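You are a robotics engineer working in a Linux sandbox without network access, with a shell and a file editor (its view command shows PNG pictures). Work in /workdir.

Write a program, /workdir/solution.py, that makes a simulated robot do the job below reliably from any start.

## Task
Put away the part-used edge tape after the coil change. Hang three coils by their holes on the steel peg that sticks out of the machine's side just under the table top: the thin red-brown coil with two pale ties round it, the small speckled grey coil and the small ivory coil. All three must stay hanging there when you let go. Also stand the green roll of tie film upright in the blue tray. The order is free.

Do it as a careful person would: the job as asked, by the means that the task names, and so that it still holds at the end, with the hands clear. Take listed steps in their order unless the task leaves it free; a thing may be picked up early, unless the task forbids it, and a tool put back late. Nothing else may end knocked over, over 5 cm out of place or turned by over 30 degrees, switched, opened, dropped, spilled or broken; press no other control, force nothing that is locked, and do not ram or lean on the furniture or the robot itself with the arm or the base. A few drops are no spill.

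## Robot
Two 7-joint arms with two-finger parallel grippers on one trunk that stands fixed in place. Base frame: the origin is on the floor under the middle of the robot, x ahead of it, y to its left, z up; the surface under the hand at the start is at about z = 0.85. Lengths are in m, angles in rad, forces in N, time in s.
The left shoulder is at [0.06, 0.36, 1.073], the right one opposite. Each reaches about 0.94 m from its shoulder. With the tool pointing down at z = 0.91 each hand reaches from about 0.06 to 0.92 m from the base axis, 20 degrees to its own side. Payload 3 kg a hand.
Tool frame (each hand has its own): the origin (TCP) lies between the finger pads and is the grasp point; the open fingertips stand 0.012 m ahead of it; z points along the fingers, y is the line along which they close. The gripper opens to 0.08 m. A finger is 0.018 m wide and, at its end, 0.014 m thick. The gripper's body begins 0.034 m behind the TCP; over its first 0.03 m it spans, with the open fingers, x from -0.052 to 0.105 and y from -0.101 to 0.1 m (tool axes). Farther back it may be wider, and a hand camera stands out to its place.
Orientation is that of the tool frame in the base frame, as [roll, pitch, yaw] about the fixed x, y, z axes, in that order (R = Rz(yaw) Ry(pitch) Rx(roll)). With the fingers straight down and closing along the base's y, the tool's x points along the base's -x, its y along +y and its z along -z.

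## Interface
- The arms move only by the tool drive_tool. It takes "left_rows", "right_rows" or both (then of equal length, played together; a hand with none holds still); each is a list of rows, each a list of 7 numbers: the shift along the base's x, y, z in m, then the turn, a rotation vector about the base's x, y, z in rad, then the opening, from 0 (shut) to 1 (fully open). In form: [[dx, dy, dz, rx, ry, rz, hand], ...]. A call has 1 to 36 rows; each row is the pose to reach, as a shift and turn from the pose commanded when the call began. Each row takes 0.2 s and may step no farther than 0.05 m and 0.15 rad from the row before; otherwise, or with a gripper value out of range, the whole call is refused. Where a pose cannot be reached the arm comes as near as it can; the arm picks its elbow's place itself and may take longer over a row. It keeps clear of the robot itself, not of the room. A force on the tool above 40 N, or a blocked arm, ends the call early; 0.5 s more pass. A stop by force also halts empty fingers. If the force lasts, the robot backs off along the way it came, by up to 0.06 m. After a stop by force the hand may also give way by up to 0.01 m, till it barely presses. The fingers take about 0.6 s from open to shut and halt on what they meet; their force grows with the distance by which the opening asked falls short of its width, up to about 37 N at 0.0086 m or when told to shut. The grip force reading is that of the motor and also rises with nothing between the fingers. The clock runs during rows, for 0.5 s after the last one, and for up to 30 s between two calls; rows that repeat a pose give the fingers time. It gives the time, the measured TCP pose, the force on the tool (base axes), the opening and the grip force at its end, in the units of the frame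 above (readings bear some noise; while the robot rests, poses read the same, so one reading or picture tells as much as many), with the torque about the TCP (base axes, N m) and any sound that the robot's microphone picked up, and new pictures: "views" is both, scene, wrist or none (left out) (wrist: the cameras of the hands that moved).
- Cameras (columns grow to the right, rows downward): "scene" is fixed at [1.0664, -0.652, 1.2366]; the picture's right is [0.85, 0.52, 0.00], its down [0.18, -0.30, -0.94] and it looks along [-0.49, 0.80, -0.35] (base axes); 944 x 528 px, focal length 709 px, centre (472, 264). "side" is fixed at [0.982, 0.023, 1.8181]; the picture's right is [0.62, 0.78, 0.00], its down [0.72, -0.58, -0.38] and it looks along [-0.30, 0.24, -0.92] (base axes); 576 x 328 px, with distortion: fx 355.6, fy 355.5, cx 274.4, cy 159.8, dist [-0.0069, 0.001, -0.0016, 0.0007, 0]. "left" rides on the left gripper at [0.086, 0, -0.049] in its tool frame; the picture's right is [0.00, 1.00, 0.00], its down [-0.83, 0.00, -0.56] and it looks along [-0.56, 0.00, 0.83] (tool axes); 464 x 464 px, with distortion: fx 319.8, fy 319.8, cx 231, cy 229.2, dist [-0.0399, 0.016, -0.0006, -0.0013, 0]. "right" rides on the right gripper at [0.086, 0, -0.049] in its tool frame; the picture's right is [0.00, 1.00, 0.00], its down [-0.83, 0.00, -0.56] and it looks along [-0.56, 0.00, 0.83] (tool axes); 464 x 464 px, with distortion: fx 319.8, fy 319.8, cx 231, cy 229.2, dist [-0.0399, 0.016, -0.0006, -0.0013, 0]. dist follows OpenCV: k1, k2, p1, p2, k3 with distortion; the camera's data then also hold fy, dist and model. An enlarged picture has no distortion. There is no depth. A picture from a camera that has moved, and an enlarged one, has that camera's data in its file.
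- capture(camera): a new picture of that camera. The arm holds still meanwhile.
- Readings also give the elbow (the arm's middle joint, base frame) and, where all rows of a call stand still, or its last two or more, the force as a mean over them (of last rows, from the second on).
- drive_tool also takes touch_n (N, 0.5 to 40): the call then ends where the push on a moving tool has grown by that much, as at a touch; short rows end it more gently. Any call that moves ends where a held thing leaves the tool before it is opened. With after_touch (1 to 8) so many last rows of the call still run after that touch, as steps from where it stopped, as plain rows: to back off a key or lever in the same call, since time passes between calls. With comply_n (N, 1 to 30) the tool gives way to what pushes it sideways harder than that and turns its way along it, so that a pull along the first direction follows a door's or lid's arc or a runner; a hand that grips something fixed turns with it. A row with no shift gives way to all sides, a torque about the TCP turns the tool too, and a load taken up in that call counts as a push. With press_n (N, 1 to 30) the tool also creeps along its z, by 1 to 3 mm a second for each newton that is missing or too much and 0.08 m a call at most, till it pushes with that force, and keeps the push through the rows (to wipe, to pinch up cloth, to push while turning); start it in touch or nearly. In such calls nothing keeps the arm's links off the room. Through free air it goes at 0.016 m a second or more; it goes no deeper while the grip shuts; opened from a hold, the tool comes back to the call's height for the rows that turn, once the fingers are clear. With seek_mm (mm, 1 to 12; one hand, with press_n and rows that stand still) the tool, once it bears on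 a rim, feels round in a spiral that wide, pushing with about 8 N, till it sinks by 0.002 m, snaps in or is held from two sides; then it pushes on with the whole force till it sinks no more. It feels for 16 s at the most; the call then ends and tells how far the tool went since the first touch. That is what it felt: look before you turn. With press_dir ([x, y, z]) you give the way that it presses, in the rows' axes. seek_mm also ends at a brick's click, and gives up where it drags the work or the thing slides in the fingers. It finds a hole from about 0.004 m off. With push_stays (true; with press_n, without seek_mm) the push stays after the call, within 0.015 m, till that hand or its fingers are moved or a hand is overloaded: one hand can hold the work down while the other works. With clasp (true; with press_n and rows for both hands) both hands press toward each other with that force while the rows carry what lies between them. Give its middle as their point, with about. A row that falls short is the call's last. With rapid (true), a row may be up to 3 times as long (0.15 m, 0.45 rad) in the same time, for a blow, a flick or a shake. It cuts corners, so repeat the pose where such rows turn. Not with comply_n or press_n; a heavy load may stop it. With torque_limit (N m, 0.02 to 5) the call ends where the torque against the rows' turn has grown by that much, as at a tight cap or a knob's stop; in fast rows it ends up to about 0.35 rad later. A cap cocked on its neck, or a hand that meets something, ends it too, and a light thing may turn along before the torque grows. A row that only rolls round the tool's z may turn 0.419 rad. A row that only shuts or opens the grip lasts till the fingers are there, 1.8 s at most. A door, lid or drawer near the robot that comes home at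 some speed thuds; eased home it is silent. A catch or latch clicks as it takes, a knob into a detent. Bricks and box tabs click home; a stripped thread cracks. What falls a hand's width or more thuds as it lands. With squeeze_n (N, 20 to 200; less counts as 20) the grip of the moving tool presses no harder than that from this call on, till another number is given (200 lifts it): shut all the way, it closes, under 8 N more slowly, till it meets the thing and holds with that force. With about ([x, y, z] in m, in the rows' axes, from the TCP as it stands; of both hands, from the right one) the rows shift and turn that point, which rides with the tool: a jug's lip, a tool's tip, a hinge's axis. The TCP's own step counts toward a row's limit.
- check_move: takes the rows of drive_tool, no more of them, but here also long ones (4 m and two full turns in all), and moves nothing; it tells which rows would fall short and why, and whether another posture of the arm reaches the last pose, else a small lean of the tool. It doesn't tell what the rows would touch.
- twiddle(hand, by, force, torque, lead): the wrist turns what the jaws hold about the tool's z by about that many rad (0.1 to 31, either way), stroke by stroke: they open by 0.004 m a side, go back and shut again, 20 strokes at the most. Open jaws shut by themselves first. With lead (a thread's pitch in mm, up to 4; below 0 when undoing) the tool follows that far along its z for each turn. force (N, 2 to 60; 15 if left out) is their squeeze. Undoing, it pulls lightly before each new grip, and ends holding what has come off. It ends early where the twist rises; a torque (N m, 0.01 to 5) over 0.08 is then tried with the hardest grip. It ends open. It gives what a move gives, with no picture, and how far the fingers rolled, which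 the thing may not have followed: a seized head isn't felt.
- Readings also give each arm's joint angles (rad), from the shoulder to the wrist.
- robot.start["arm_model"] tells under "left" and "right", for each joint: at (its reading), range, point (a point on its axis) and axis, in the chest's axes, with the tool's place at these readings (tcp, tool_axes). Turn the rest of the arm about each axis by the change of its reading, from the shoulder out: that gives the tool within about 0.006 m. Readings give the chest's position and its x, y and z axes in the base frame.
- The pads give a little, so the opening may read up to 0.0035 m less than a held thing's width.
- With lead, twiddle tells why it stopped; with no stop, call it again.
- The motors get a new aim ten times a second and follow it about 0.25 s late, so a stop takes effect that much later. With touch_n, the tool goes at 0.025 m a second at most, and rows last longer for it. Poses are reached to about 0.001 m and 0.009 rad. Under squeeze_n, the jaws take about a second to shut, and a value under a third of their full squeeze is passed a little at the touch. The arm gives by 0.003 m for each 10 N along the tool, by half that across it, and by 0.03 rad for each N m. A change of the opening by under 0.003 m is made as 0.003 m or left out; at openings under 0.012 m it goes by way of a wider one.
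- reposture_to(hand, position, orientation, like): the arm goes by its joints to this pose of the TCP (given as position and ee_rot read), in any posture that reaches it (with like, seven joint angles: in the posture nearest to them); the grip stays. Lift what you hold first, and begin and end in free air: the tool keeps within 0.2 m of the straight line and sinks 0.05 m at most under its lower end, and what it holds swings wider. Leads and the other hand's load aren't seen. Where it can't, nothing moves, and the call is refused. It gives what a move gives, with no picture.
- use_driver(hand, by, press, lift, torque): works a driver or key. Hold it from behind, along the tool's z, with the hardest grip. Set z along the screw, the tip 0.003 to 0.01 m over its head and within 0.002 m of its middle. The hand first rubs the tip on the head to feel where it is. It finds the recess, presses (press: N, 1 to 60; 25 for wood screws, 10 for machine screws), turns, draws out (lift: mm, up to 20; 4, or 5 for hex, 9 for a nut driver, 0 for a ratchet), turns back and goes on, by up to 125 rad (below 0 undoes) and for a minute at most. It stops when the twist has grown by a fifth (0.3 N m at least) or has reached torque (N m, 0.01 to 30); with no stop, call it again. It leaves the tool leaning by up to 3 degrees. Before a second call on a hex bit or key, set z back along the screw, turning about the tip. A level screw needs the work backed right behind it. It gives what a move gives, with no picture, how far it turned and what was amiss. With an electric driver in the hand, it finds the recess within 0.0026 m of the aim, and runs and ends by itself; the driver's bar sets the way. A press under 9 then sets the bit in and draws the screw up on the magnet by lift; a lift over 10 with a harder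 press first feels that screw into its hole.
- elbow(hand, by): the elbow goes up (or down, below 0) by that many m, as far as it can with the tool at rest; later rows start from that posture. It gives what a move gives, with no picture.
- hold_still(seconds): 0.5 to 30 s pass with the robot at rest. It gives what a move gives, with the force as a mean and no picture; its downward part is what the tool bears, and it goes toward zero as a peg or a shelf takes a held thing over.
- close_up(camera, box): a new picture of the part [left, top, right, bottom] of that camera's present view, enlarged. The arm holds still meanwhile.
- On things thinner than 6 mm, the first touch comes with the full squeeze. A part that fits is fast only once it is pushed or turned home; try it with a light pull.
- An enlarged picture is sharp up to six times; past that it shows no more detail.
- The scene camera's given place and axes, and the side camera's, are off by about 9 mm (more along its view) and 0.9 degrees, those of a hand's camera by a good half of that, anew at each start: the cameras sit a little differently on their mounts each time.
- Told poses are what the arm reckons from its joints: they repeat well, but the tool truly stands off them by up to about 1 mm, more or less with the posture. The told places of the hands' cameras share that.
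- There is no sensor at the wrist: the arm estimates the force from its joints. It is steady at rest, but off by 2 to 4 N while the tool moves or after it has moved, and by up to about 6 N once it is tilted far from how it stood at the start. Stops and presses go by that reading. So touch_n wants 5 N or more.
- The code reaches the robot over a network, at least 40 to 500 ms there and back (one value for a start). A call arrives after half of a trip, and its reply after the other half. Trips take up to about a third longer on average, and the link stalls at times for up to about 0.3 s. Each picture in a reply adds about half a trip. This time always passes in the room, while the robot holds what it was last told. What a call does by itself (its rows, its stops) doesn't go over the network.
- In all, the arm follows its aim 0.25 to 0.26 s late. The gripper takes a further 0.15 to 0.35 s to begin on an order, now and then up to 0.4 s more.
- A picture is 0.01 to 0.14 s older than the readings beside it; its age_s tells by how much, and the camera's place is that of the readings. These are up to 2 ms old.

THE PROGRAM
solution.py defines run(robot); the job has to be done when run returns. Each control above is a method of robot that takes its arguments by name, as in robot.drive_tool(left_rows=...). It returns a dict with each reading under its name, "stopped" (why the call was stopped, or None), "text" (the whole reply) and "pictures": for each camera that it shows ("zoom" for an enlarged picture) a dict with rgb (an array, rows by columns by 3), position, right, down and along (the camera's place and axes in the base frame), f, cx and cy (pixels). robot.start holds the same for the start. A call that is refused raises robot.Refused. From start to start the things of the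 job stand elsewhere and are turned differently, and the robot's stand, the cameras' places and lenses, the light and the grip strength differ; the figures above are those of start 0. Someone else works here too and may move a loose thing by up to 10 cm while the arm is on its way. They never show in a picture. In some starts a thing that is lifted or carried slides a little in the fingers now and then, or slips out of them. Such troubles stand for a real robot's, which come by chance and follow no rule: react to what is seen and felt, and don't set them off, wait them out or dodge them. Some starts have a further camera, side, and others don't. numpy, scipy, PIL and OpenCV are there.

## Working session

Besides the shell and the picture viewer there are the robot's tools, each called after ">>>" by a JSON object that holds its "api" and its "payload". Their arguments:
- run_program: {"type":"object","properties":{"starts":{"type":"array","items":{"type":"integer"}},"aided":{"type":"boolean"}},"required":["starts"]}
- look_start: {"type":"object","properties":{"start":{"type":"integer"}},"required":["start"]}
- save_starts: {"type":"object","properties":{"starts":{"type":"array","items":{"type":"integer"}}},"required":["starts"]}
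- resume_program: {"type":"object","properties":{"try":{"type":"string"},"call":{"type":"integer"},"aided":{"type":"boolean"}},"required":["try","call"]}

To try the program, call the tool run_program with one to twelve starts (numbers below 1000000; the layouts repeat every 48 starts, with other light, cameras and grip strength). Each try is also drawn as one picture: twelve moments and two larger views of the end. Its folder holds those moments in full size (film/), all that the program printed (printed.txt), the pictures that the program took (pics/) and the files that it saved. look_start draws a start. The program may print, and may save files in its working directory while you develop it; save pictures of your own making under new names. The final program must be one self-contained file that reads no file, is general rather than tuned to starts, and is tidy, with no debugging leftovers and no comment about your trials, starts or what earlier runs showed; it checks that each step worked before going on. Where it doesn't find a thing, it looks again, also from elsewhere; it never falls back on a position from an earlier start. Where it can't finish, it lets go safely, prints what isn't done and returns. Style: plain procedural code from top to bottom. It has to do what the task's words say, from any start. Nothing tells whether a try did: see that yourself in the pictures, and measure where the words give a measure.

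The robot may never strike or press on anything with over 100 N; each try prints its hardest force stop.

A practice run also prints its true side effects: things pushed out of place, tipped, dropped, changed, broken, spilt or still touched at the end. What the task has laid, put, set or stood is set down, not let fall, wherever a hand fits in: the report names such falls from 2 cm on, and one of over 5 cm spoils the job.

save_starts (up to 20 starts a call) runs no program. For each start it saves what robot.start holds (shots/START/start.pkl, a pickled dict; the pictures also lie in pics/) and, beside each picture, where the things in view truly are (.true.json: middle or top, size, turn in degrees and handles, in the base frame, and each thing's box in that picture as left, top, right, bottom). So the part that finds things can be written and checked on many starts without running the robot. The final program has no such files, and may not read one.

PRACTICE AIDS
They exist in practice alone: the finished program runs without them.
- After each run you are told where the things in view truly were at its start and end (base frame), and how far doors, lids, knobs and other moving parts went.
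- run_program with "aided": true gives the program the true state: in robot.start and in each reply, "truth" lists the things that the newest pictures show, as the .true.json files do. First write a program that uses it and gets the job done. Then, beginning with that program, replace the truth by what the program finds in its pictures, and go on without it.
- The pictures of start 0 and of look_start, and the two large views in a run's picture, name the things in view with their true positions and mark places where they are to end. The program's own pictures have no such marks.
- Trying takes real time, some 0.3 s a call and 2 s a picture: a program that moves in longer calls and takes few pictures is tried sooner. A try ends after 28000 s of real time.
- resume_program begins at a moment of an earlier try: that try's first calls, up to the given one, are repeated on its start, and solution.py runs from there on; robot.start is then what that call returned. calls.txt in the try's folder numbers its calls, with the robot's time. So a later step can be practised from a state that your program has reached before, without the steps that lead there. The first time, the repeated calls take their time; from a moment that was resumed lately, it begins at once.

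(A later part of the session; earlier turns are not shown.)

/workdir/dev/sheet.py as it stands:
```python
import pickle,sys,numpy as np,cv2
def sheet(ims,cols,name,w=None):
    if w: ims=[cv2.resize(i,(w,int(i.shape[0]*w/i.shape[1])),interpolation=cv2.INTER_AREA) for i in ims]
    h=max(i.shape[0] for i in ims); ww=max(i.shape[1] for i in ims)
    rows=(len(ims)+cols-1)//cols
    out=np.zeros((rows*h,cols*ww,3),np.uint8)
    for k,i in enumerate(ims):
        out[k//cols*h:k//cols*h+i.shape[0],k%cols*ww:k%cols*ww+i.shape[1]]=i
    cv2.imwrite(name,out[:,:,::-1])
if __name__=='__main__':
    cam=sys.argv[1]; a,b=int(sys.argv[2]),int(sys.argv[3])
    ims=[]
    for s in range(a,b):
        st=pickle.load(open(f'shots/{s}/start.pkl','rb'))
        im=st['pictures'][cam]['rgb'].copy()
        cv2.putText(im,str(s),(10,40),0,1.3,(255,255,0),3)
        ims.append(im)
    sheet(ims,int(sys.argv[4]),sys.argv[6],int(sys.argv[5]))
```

```bash
cd /workdir; cat > dev/lib.py <<'E'
import numpy as np
from scipy.spatial.transform import Rotation as Rot
np.set_printoptions(precision=4,suppress=True,linewidth=200)
UP=np.array([0,0,1.])
S={}
def note(r):
    for k,v in r.items():
        if k not in('pictures','text'): S[k]=v
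    return r
def pose(h): return np.array(S[h+'_position']),Rot.from_euler('xyz',S[h+'_ee_rot']).as_matrix()
def joints(h): return np.array(S[h+'_joint angles'])
GRIP={'left':1.0,'right':1.0}
def unit(a): a=np.array(a,float); return a/np.linalg.norm(a)
def frame(y,z):
    z=unit(z); y=unit(np.array(y)-z*(z@y)); return np.column_stack([np.cross(y,z),y,z])
def move(robot,h,p,R=None,grip=None,step=0.03,turn=0.1,hold=0,**kw):
    if grip is not None: GRIP[h]=grip
    p0,R0=pose(h)
    if R is None: R=R0
    d=np.array(p)-p0; w=Rot.from_matrix(R@R0.T).as_rotvec()
    n=max(1,int(np.ceil(max(np.linalg.norm(d)/step,np.linalg.norm(w)/turn))))
    if n+hold>36:
        move(robot,h,p0+d/2,Rot.from_rotvec(w/2).as_matrix()@R0,None,step,turn)
        return move(robot,h,p,R,None,step,turn,hold,**kw)
    rows=[[*map(float,d*k/n),*map(float,w*k/n),GRIP[h]] for k in range(1,n+1)]
    rows+=[rows[-1]]*hold
    r=note(robot.drive_tool(**{h+'_rows':rows},**kw))
    p1,R1=pose(h)
    print(h,'t',S['t'],'p',p1,'err',p1-p,Rot.from_matrix(R1@R.T).as_rotvec(),'q',joints(h),'F',S[h+'_wrist_force'],'T',S[h+'_torque'],'w',S[h+'_grip_width'],S[h+'_grip_force'],r['stopped'])
    return r
def grip(robot,h,g,n=1,**kw):
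    GRIP[h]=g
    r=note(robot.drive_tool(**{h+'_rows':[[0,0,0,0,0,0,g]]*n},**kw))
    print(h,'grip',S[h+'_grip_width'],S[h+'_grip_force'],'F',S[h+'_wrist_force'],r['stopped'])
    return r
def things(r): return {t['name']:t for t in r.get('truth',[])}
def project(c,p):
    d=np.array(p)-c['position']; z=d@c['along']
    return np.array([c['cx']+c['f']*(d@c['right'])/z,c['cy']+c['f']*(d@c['down'])/z])
def zoom(robot,p,half=110,cam='scene'):
    c=robot.start['pictures'][cam]; x,y=project(c,p); H,W=c['rgb'].shape[:2]
    x=np.clip(x,half,W-half); y=np.clip(y,half,H-half)
    return robot.close_up(camera=cam,box=[int(x-half),int(y-half),int(x+half),int(y+half)])
E
cat > dev/e1.py <<'E'
def run(robot):
    note(robot.start); T=things(robot.start)
    print(robot.start['truth'])
    move(robot,'left',[0.35,0.55,1.15])
    for name,Ro,h in (('small grey tape coil',0.095,'right'),('red-brown tape coil',0.128,'right'),('small ivory tape coil',0.085,'left')):
        if h=='left': move(robot,'right',[0.45,-0.3,1.1],frame([0,1,0],-UP))
        c=np.array(T[name]['centre']); sh=np.array([0.06,-0.36 if h=='right' else 0.36,0])
        d=unit((c-sh)*[1,1,0]); R=frame(-d,-UP)
        g=c-d*(Ro-0.012); g[2]=0.85+0.0135
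        move(robot,h,g+0.12*UP,R,1.0)
        move(robot,h,g+0.03*UP,R)
        r=move(robot,h,g,R,step=0.01,views='wrist')
        r=grip(robot,h,0.0)
        print(r['text'])
        r=note(robot.hold_still(seconds=1)); print(r['text'])
        r=move(robot,h,g+0.05*UP,R,step=0.01,hold=3,views='both')
        print(r['text']); print(things(r).get(name))
        zoom(robot,c+0.05*UP)
        r=note(robot.hold_still(seconds=3)); print(r['text'])
        r=robot.capture(camera='scene'); print(things(r).get(name))
        r=move(robot,h,g,R,step=0.01)
        grip(robot,h,1.0)
        move(robot,h,g+0.15*UP,R)
E
cat dev/lib.py dev/e1.py > solution.py
```

```text
(no output)
```

>>> {"api": "run_program", "payload": {"starts": [0], "aided": true}}

```text
start 0: the program ran to its end; ended at 77 s after 38 calls; force stops 0; side effects: none; picture: runs/003_start0/film.png
truly, at the start (base frame, m): red-brown tape coil middle [0.527, 0.228, 0.861], turned 130.0 degrees; coil peg top [0.578, -0.059, 0.757], turned -45.0 degrees; small grey tape coil middle [0.774, -0.013, 0.859], turned -23.0 degrees; small ivory tape coil middle [0.816, 0.308, 0.866], turned 122.0 degrees; green tie film roll middle [0.913, 0.489, 0.886], turned -65.0 degrees; offcut tray top [0.742, 0.571, 0.854], turned 130.0 degrees; hard felt pad middle [0.933, 0.113, 0.862], turned -55.0 degrees; part label middle [0.976, -0.113, 0.868], turned -135.0 degrees; oak drawer panel middle [0.976, -0.113, 0.859], turned -135.0 degrees
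truly, at the end (base frame, m): red-brown tape coil middle [0.525, 0.226, 0.861], turned 130.0 degrees; coil peg top [0.578, -0.059, 0.757], turned -45.0 degrees; small grey tape coil middle [0.72, 0.061, 0.859], turned -23.0 degrees; small ivory tape coil middle [0.818, 0.305, 0.866], turned 120.0 degrees; green tie film roll middle [0.913, 0.489, 0.886], turned -65.0 degrees; offcut tray top [0.742, 0.571, 0.854], turned 130.0 degrees; tape offcut middle [0.704, 0.556, 0.854], turned 130.0 degrees; tape offcut middle [0.731, 0.563, 0.854], turned 130.0 degrees; blue offcut tray middle [0.742, 0.571, 0.872], turned 130.0 degrees; hard felt pad middle [0.933, 0.113, 0.862], turned -55.0 degrees; tape offcut middle [0.746, 0.587, 0.854], turned 130.0 degrees; tape offcut middle [0.773, 0.594, 0.854], turned 130.0 degrees; lid middle [0.848, 0.651, 0.974], turned 135.0 degrees; wooden rubbing block middle [1.061, 0.396, 0.866], turned -45.0 degrees; glue pellet jar middle [0.848, 0.651, 0.914], turned 135.0 degrees; shelf label middle [1.055, 0.13, 0.868], turned -132.0 degrees
.583 -0.003  1.649  0.003  0.908  1.569] F [-0.6, -1.2, -4.2] T [0.28, 0.28, 0.05] w 0.0166 36.5 None
t: 67.0
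left_position: [0.7431, 0.3129, 0.9138]
left_ee_rot: [-3.14, -0.002, -1.639]
left_wrist_force: [-0.6, -1.2, -4.2]
left_mean force: [-0.7, -1.27, -4.17]
left_torque: [0.28, 0.28, 0.05]
left_grip_width: 0.0166
left_grip_force: 36.5
left_joint angles: [0.072, 0.583, -0.003, 1.649, 0.003, 0.908, 1.569]
left_elbow: [0.302, 0.3431, 1.291]
right_position: [0.4497, -0.2993, 1.0997]
right_ee_rot: [3.14, 0.004, 3.14]
right_wrist_force: [-0.3, 0.2, 0.5]
right_mean force: [-0.32, 0.23, 0.49]
right_torque: [0.14, 0.02, -0.05]
right_grip_width: 0.0798
right_grip_force: 0.1
right_joint angles: [-0.124, -0.513, 0.25, 2.492, 0.134, 1.15, 0.04]
right_elbow: [-0.0219, -0.3289, 1.388]
left joints allow a turn about the tool's z of: [5.76, -0.873]
chest position: [0.0001, 0.0, 1.073]
chest axes: [[1.0, 0.0, -0.0001], [0.0, 1.0, 0.0], [0.0001, 0.0, 1.0]]
{'name': 'small ivory tape coil', 'centre': [0.818, 0.305, 0.917], 'size': [0.17, 0.17, 0.032], 'yaw': 120.0, 'tilt': 0, 'foot_top_z': [0.901, 0.933]}
t: 71.2
left_position: [0.7429, 0.3129, 0.9142]
left_ee_rot: [-3.138, 0.004, -1.638]
left_wrist_force: [-0.7, 0.2, -3.8]
left_mean force: [-0.51, 0.09, -3.93]
left_torque: [0.14, 0.27, 0.09]
left_grip_width: 0.0166
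left_grip_force: 37.4
left_joint angles: [0.073, 0.579, -0.005, 1.653, -0.002, 0.904, 1.573]
left_elbow: [0.3022, 0.3429, 1.292]
right_position: [0.4497, -0.2993, 1.0997]
right_ee_rot: [3.14, 0.004, 3.14]
right_wrist_force: [-0.3, 0.2, 0.4]
right_mean force: [-0.3, 0.24, 0.46]
right_torque: [0.15, 0.03, -0.07]
right_grip_width: 0.0798
right_grip_force: 0.0
right_joint angles: [-0.124, -0.513, 0.25, 2.492, 0.134, 1.15, 0.04]
right_elbow: [-0.0219, -0.3289, 1.388]
chest position: [-0.0, 0.0, 1.073]
chest axes: [[1.0, 0.0, -0.0001], [0.0, 1.0, 0.0], [0.0001, 0.0, 1.0]]
{'name': 'small ivory tape coil', 'centre': [0.818, 0.305, 0.918], 'size': [0.17, 0.17, 0.032], 'yaw': 120.0, 'tilt': 1, 'foot_top_z': [0.901, 0.935]}
left t 73.3 p [0.7433 0.3128 0.8631] err [ 0.0001 -0.0002 -0.0004] [-0.0042 -0.0033  0.0005] q [ 0.072  0.661 -0.005  1.66   0.009  0.817  1.566] F [-0.6, -1.2, -2.6] T [0.24, 0.3, 0.11] w 0.0166 36.6 None
left grip 0.08 0.0 F [-1.5, -1.7, 0.2] None
left t 76.7 p [0.7437 0.3131 1.0134] err [ 0.0005  0.0001 -0.0001] [-0.0039  0.0019  0.0005] q [ 0.082  0.471 -0.017  1.56   0.012  1.112  1.564] F [0.0, 0.8, -2.4] T [-0.07, -0.05, -0.04] w 0.08 0.0 None
```

```bash
cd /workdir; ls runs/003_start0 runs/003_start0/*/; grep -E "^(left|right) |^\{|mean force|joints allow" runs/003_start0/printed.txt | cut -c1-260; cat runs/003_start0/calls.txt | cut -c1-150 | head -20
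```

```text
runs/003_start0:
calls.txt
film
film.png
pics
printed.txt
solution.py

runs/003_start0/film/:
00_0s.png
01_7s.png
02_16s.png
03_20s.png
04_31s.png
05_36s.png
06_43s.png
07_48s.png
08_60s.png
09_67s.png
10_77s.png
11_77s.png

runs/003_start0/pics/:
000_left.json
000_left.png
000_right.json
000_right.png
000_scene.json
000_scene.png
000_side.json
000_side.png
005_right.json
005_right.png
009_right.json
009_right.png
009_scene.json
009_scene.png
010_zoom.json
010_zoom.png
012_scene.json
012_scene.png
020_right.json
020_right.png
024_right.json
024_right.png
024_scene.json
024_scene.png
025_zoom.json
025_zoom.png
027_scene.json
027_scene.png
037_left.json
037_left.png
040_left.json
040_left.png
040_scene.json
040_scene.png
041_zoom.json
041_zoom.png
043_scene.json
043_scene.png
left t 2.4 p [0.3492 0.5504 1.15  ] err [-0.0008  0.0004  0.    ] [-0.004  -0.      0.0002] q [-0.157 -0.723 -0.335  2.489 -0.222  1.354 -0.363] F [-1.3, -1.7, -2.8] T [0.08, 0.02, -0.08] w 0.08 0.0 None
right t 7.3 p [ 0.6993 -0.0493  0.983 ] err [-0.     -0.     -0.0005] [-0.0043 -0.0003  0.0034] q [ 0.194  0.611  0.339  1.452 -0.218  1.115 -1.456] F [-1.5, 1.4, 1.9] T [-0.18, -0.15, 0.01] w 0.08 0.0 None
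right t 8.6 p [ 0.6995 -0.0491  0.8943] err [0.0002 0.0002 0.0008] [ 0.0087 -0.002  -0.0016] q [ 0.199  0.719  0.318  1.515 -0.248  0.944 -1.433] F [-4.4, 1.0, 0.4] T [0.06, -0.43, -0.04] w 0.08 0.0 None
right t 10.1 p [ 0.7014 -0.0482  0.8782] err [0.0021 0.0011 0.0147] [ 0.0204 -0.0375 -0.0016] q [ 0.201  0.733  0.307  1.545 -0.265  0.864 -1.421] F [-8.7, -3.7, 23.3] T [0.79, -1.23, -0.07] w 0.079 0.0 None
right grip 0.0 18.3 F [2.5, 2.6, 25.6] None
left_mean force: [-0.41, 0.46, -3.61]
right_mean force: [-0.79, 1.06, 24.61]
right joints allow a turn about the tool's z of: [4.014, -2.443]
left_mean force: [-0.56, 0.28, -3.64]
right_mean force: [4.53, 3.86, 24.69]
right t 15.5 p [ 0.6938 -0.0522  0.8967] err [-0.0055 -0.0029 -0.0168] [-0.0174  0.0245 -0.0037] q [ 0.204  0.712  0.314  1.51  -0.251  0.99  -1.428] F [-3.2, 1.7, 0.1] T [-0.04, -0.34, -0.09] w 0.0 18.4 None
left_mean force: [-1.38, 0.41, -3.55]
right_mean force: [-3.14, 1.66, 0.44]
right joints allow a turn about the tool's z of: [3.84, -2.443]
{'name': 'small grey tape coil', 'centre': [0.712, 0.056, 0.859], 'size': [0.19, 0.19, 0.018], 'yaw': -24.0, 'tilt': 0, 'foot_top_z': [0.85, 0.868]}
left_mean force: [-1.37, 0.46, -3.51]
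right_mean force: [-3.22, 1.77, 0.11]
{'name': 'small grey tape coil', 'centre': [0.712, 0.056, 0.859], 'size': [0.19, 0.19, 0.018], 'yaw': -24.0, 'tilt': 0, 'foot_top_z': [0.85, 0.868]}
right t 21.6 p [ 0.702  -0.0472  0.88  ] err [0.0027 0.0021 0.0165] [ 0.0104 -0.0167  0.0034] q [ 0.202  0.744  0.311  1.513 -0.264  0.906 -1.429] F [-2.8, -1.4, 27.8] T [0.35, -0.32, -0.09] w 0.0 18.5 None
right grip 0.0796 0.1 F [0.3, 1.1, 0.0] None
right t 25.6 p [ 0.6962 -0.0518  0.9972] err [-0.0031 -0.0025 -0.0163] [-0.0175  0.0244  0.0033] q [ 0.19   0.604  0.346  1.422 -0.215  1.182 -1.459] F [-1.8, 1.7, 0.2] T [-0.05, -0.19, -0.12] w 0.0796 0.1 None
right t 29.3 p [0.4554 0.1374 0.9838] err [0.0005 0.0002 0.0003] [-0.004  -0.0057 -0.0038] q [ 0.403  0.401  0.553  1.824 -0.257  0.986 -1.403] F [-0.7, 1.0, -0.4] T [0.01, -0.15, -0.14] w 0.0796 0.1 None
right t 30.8 p [0.4543 0.1366 0.8934] err [-0.0006 -0.0006 -0.0001] [ 0.0025  0.0006 -0.0028] q [ 0.436  0.536  0.501  1.88  -0.342  0.81  -1.351] F [0.6, 0.7, 0.8] T [0.17, 0.01, 0.04] w 0.0796 0.0 None
right t 32.2 p [0.4554 0.1377 0.8636] err [0.0005 0.0005 0.0001] [0.0025 0.0006 0.0062] q [ 0.454  0.592  0.476  1.874 -0.377  0.764 -1.339] F [-1.4, 0.0, 2.2] T [0.09, -0.22, 0.09] w 0.0796 0.1 None
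right grip 0.0276 37.1 F [-2.7, 0.5, 1.5] None
left_mean force: [-1.45, 1.05, -1.32]
right_mean force: [-2.18, 0.53, 1.62]
right joints allow a turn about the tool's z of: [4.189, -2.618]
left_mean force: [-1.44, 1.03, -1.3]
right_mean force: [-2.68, 0.56, 1.32]
right t 38.6 p [0.4539 0.1368 0.913 ] err [-0.001  -0.0004 -0.0005] [-0.0044  0.0035  0.0042] q [ 0.426  0.506  0.52   1.869 -0.323  0.857 -1.368] F [-1.9, -0.6, -5.1] T [-0.28, 0.17, -0.11] w 0.0276 36.8 None
left_mean force: [-0.61, 1.28, -1.1]
right_mean force: [-1.67, -0.54, -5.13]
right joints allow a turn about the tool's z of: [4.189, -2.618]
{'name': 'red-brown tape coil', 'centre': [0.523, 0.225, 0.909], 'size': [0.256, 0.256, 0.022], 'yaw': 130.0, 'tilt': 1, 'foot_top_z': [0.897, 0.921]}
left_mean force: [-0.69, 1.22, -1.12]
right_mean force: [-1.88, -0.61, -5.09]
{'name': 'red-brown tape coil', 'centre': [0.523, 0.226, 0.909], 'size': [0.256, 0.256, 0.022], 'yaw': 131.0, 'tilt': 1, 'foot_top_z': [0.896, 0.921]}
right t 44.7 p [0.4557 0.1378 0.8638] err [0.0008 0.0006 0.0003] [ 0.0036 -0.0029 -0.0048] q [ 0.454  0.592  0.476  1.876 -0.38   0.759 -1.325] F [-0.8, -1.3, -3.1] T [-0.05, 0.48, 0.03] w 0.0276 37.5 None
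right grip 0.0798 0.1 F [-0.5, 0.4, 0.7] None
right t 48.5 p [0.4551 0.1362 1.0139] err [ 0.0002 -0.001   0.0004] [ 0.0012 -0.001   0.0042] q [ 0.379  0.361  0.581  1.801 -0.227  1.042 -1.431] F [-0.4, 1.0, 0.5] T [0.03, 0.01, -0.13] w 0.0798 0.0 None
right t 54.2 p [ 0.4498 -0.2991  1.1003] err [-0.0002  0.0009  0.0003] [ 0.0036 -0.003  -0.0056] q [-0.126 -0.513  0.25   2.491  0.136  1.15   0.042] F [-1.3, 0.9, 1.0] T [0.08, 0.03, 0.05] w 0.0798 0.1 None
left t 58.3 p [0.7437 0.3128 0.9833] err [ 0.0005 -0.0002 -0.0002] [-0.0016  0.0057  0.0055] q [ 0.061  0.503  0.009  1.59  -0.003  1.054  1.58 ] F [-0.7, 3.0, -1.5] T [-0.25, 0.14, -0.05] w 0.08 0.2 None
left t 59.7 p [0.743  0.3134 0.894 ] err [-0.0002  0.0004  0.0005] [ 0.0037 -0.0039 -0.0065] q [ 0.066  0.609  0.002  1.662 -0.005  0.866  1.567] F [-2.7, 1.4, -0.6] T [-0.03, -0.03, 0.1] w 0.08 0.0 None
left t 61.2 p [0.743  0.3133 0.8636] err [-0.0002  0.0003  0.0001] [ 0.0037 -0.0049  0.0025] q [ 0.07   0.66  -0.002  1.663 -0.003  0.813  1.576] F [-1.1, 0.4, -1.5] T [0.02, 0.09, 0.04] w 0.08 0.0 None
left grip 0.0166 36.8 F [-1.1, 1.1, -0.3] None
left_mean force: [-1.38, 0.89, -0.92]
right_mean force: [-0.2, 0.23, 0.13]
left joints allow a turn about the tool's z of: [5.76, -0.873]
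left_mean force: [-1.36, 0.81, -0.33]
right_mean force: [-0.18, 0.22, 0.14]
left t 67.0 p [0.7431 0.3129 0.9138] err [-0.0001 -0.0001  0.0003] [-0.0021 -0.0015  0.0005] q [ 0.072  0.583 -0.003  1.649  0.003  0.908  1.569] F [-0.6, -1.2, -4.2] T [0.28, 0.28, 0.05] w 0.0166 36.5 None
left_mean force: [-0.7, -1.27, -4.17]
right_mean force: [-0.32, 0.23, 0.49]
left joints allow a turn about the tool's z of: [5.76, -0.873]
{'name': 'small ivory tape coil', 'centre': [0.818, 0.305, 0.917], 'size': [0.17, 0.17, 0.032], 'yaw': 120.0, 'tilt': 0, 'foot_top_z': [0.901, 0.933]}
left_mean force: [-0.51, 0.09, -3.93]
right_mean force: [-0.3, 0.24, 0.46]
{'name': 'small ivory tape coil', 'centre': [0.818, 0.305, 0.918], 'size': [0.17, 0.17, 0.032], 'yaw': 120.0, 'tilt': 1, 'foot_top_z': [0.901, 0.935]}
left t 73.3 p [0.7433 0.3128 0.8631] err [ 0.0001 -0.0002 -0.0004] [-0.0042 -0.0033  0.0005] q [ 0.072  0.661 -0.005  1.66   0.009  0.817  1.566] F [-0.6, -1.2, -2.6] T [0.24, 0.3, 0.11] w 0.0166 36.6 None
left grip 0.08 0.0 F [-1.5, -1.7, 0.2] None
left t 76.7 p [0.7437 0.3131 1.0134] err [ 0.0005  0.0001 -0.0001] [-0.0039  0.0019  0.0005] q [ 0.082  0.471 -0.017  1.56   0.012  1.112  1.564] F [0.0, 0.8, -2.4] T [-0.07, -0.05, -0.04] w 0.08 0.0 None
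1 2.4 s drive_tool
2 7.3 s drive_tool
3 8.6 s drive_tool
4 10.1 s drive_tool
5 11.7 s drive_tool
6 13.4 s hold_still
7 15.5 s drive_tool
8 15.9 s close_up
9 19.7 s hold_still
10 19.9 s capture
11 21.6 s drive_tool
12 23.9 s drive_tool
13 25.6 s drive_tool
14 29.3 s drive_tool
15 30.8 s drive_tool
16 32.2 s drive_tool
17 34.6 s drive_tool
18 36.3 s hold_still
19 38.6 s drive_tool
20 38.9 s close_up
```

View /workdir/runs/003_start0/film.png

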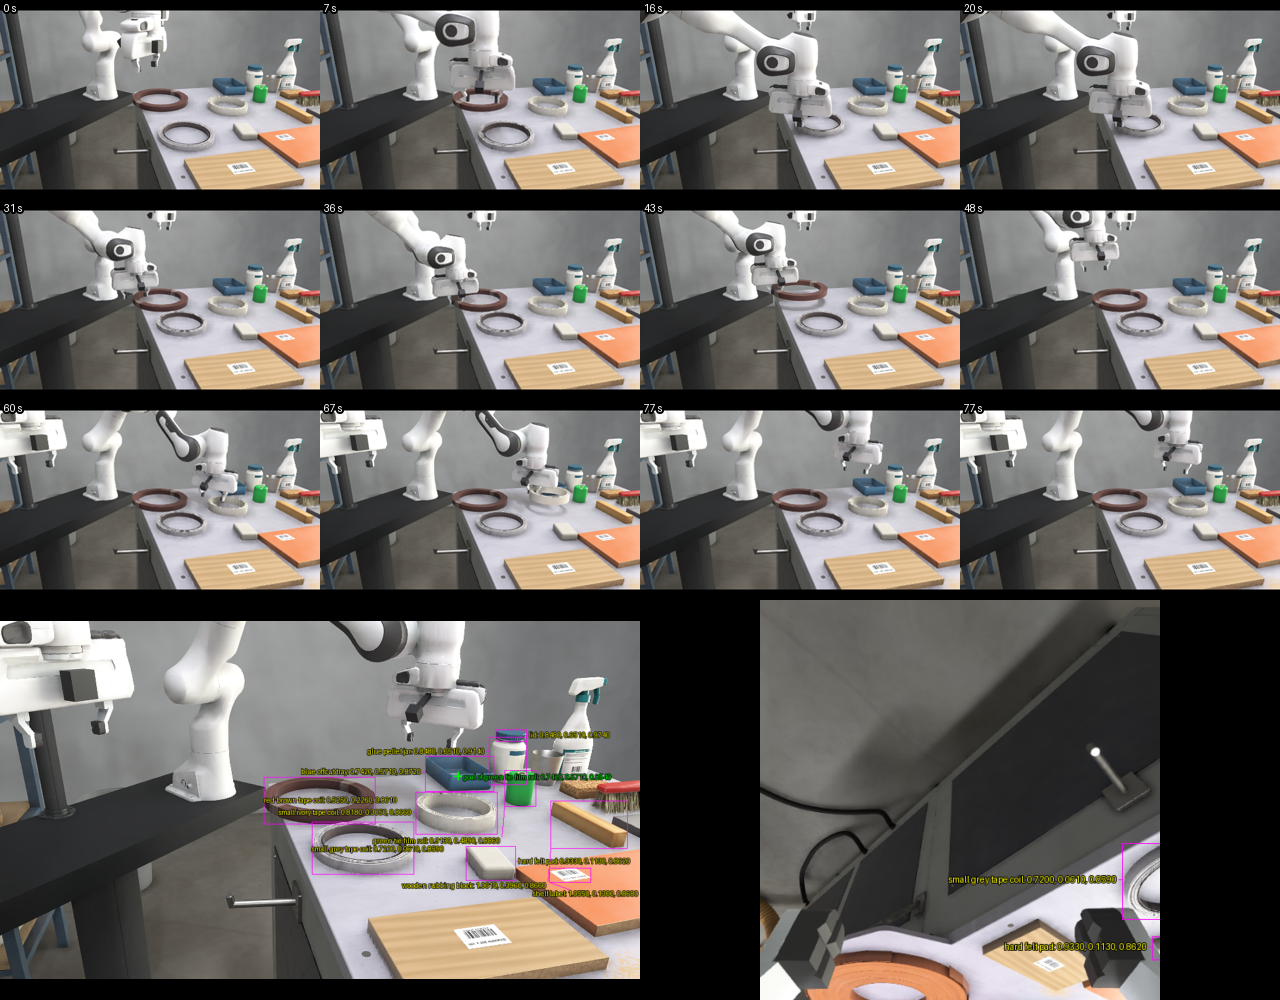

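```bash
cd /workdir; cat > dev/show.py <<'E'
import sys,cv2,glob
sys.path.insert(0,'/workdir/dev')
from sheet import sheet
out,cols,w=sys.argv[1],int(sys.argv[2]),int(sys.argv[3])
ims=[]
for f in sys.argv[4:]:
    im=cv2.imread(f)[:,:,::-1].copy()
    im=cv2.resize(im,(w,int(im.shape[0]*w/im.shape[1])),interpolation=cv2.INTER_AREA if w<im.shape[1] else cv2.INTER_CUBIC)
    p=f.split('/')
    cv2.putText(im,(p[1].split('_')[-1]+' ' if len(p)>2 else '')+p[-1][:-4],(4,14),0,0.5,(255,255,0),1)
    ims.append(im)
sheet(ims,cols,out)
E
R=runs/003_start0; python3 dev/show.py viz/a.png 3 520 $R/pics/005_right.png $R/pics/020_right.png $R/pics/024_right.png $R/pics/037_left.png $R/pics/025_zoom.png $R/pics/041_zoom.png $R/film/01_7s.png $R/film/02_16s.png; cat $R/pics/025_zoom.json
```

```text
{"position": [1.0664, -0.652, 1.2366], "right": [0.8522, 0.5233, 0.0], "down": [0.182, -0.2963, -0.9376], "along": [-0.4906, 0.799, -0.3477], "f": 1701.0, "cx": 472.0, "cy": 350.4, "age_s": 0.049}
```

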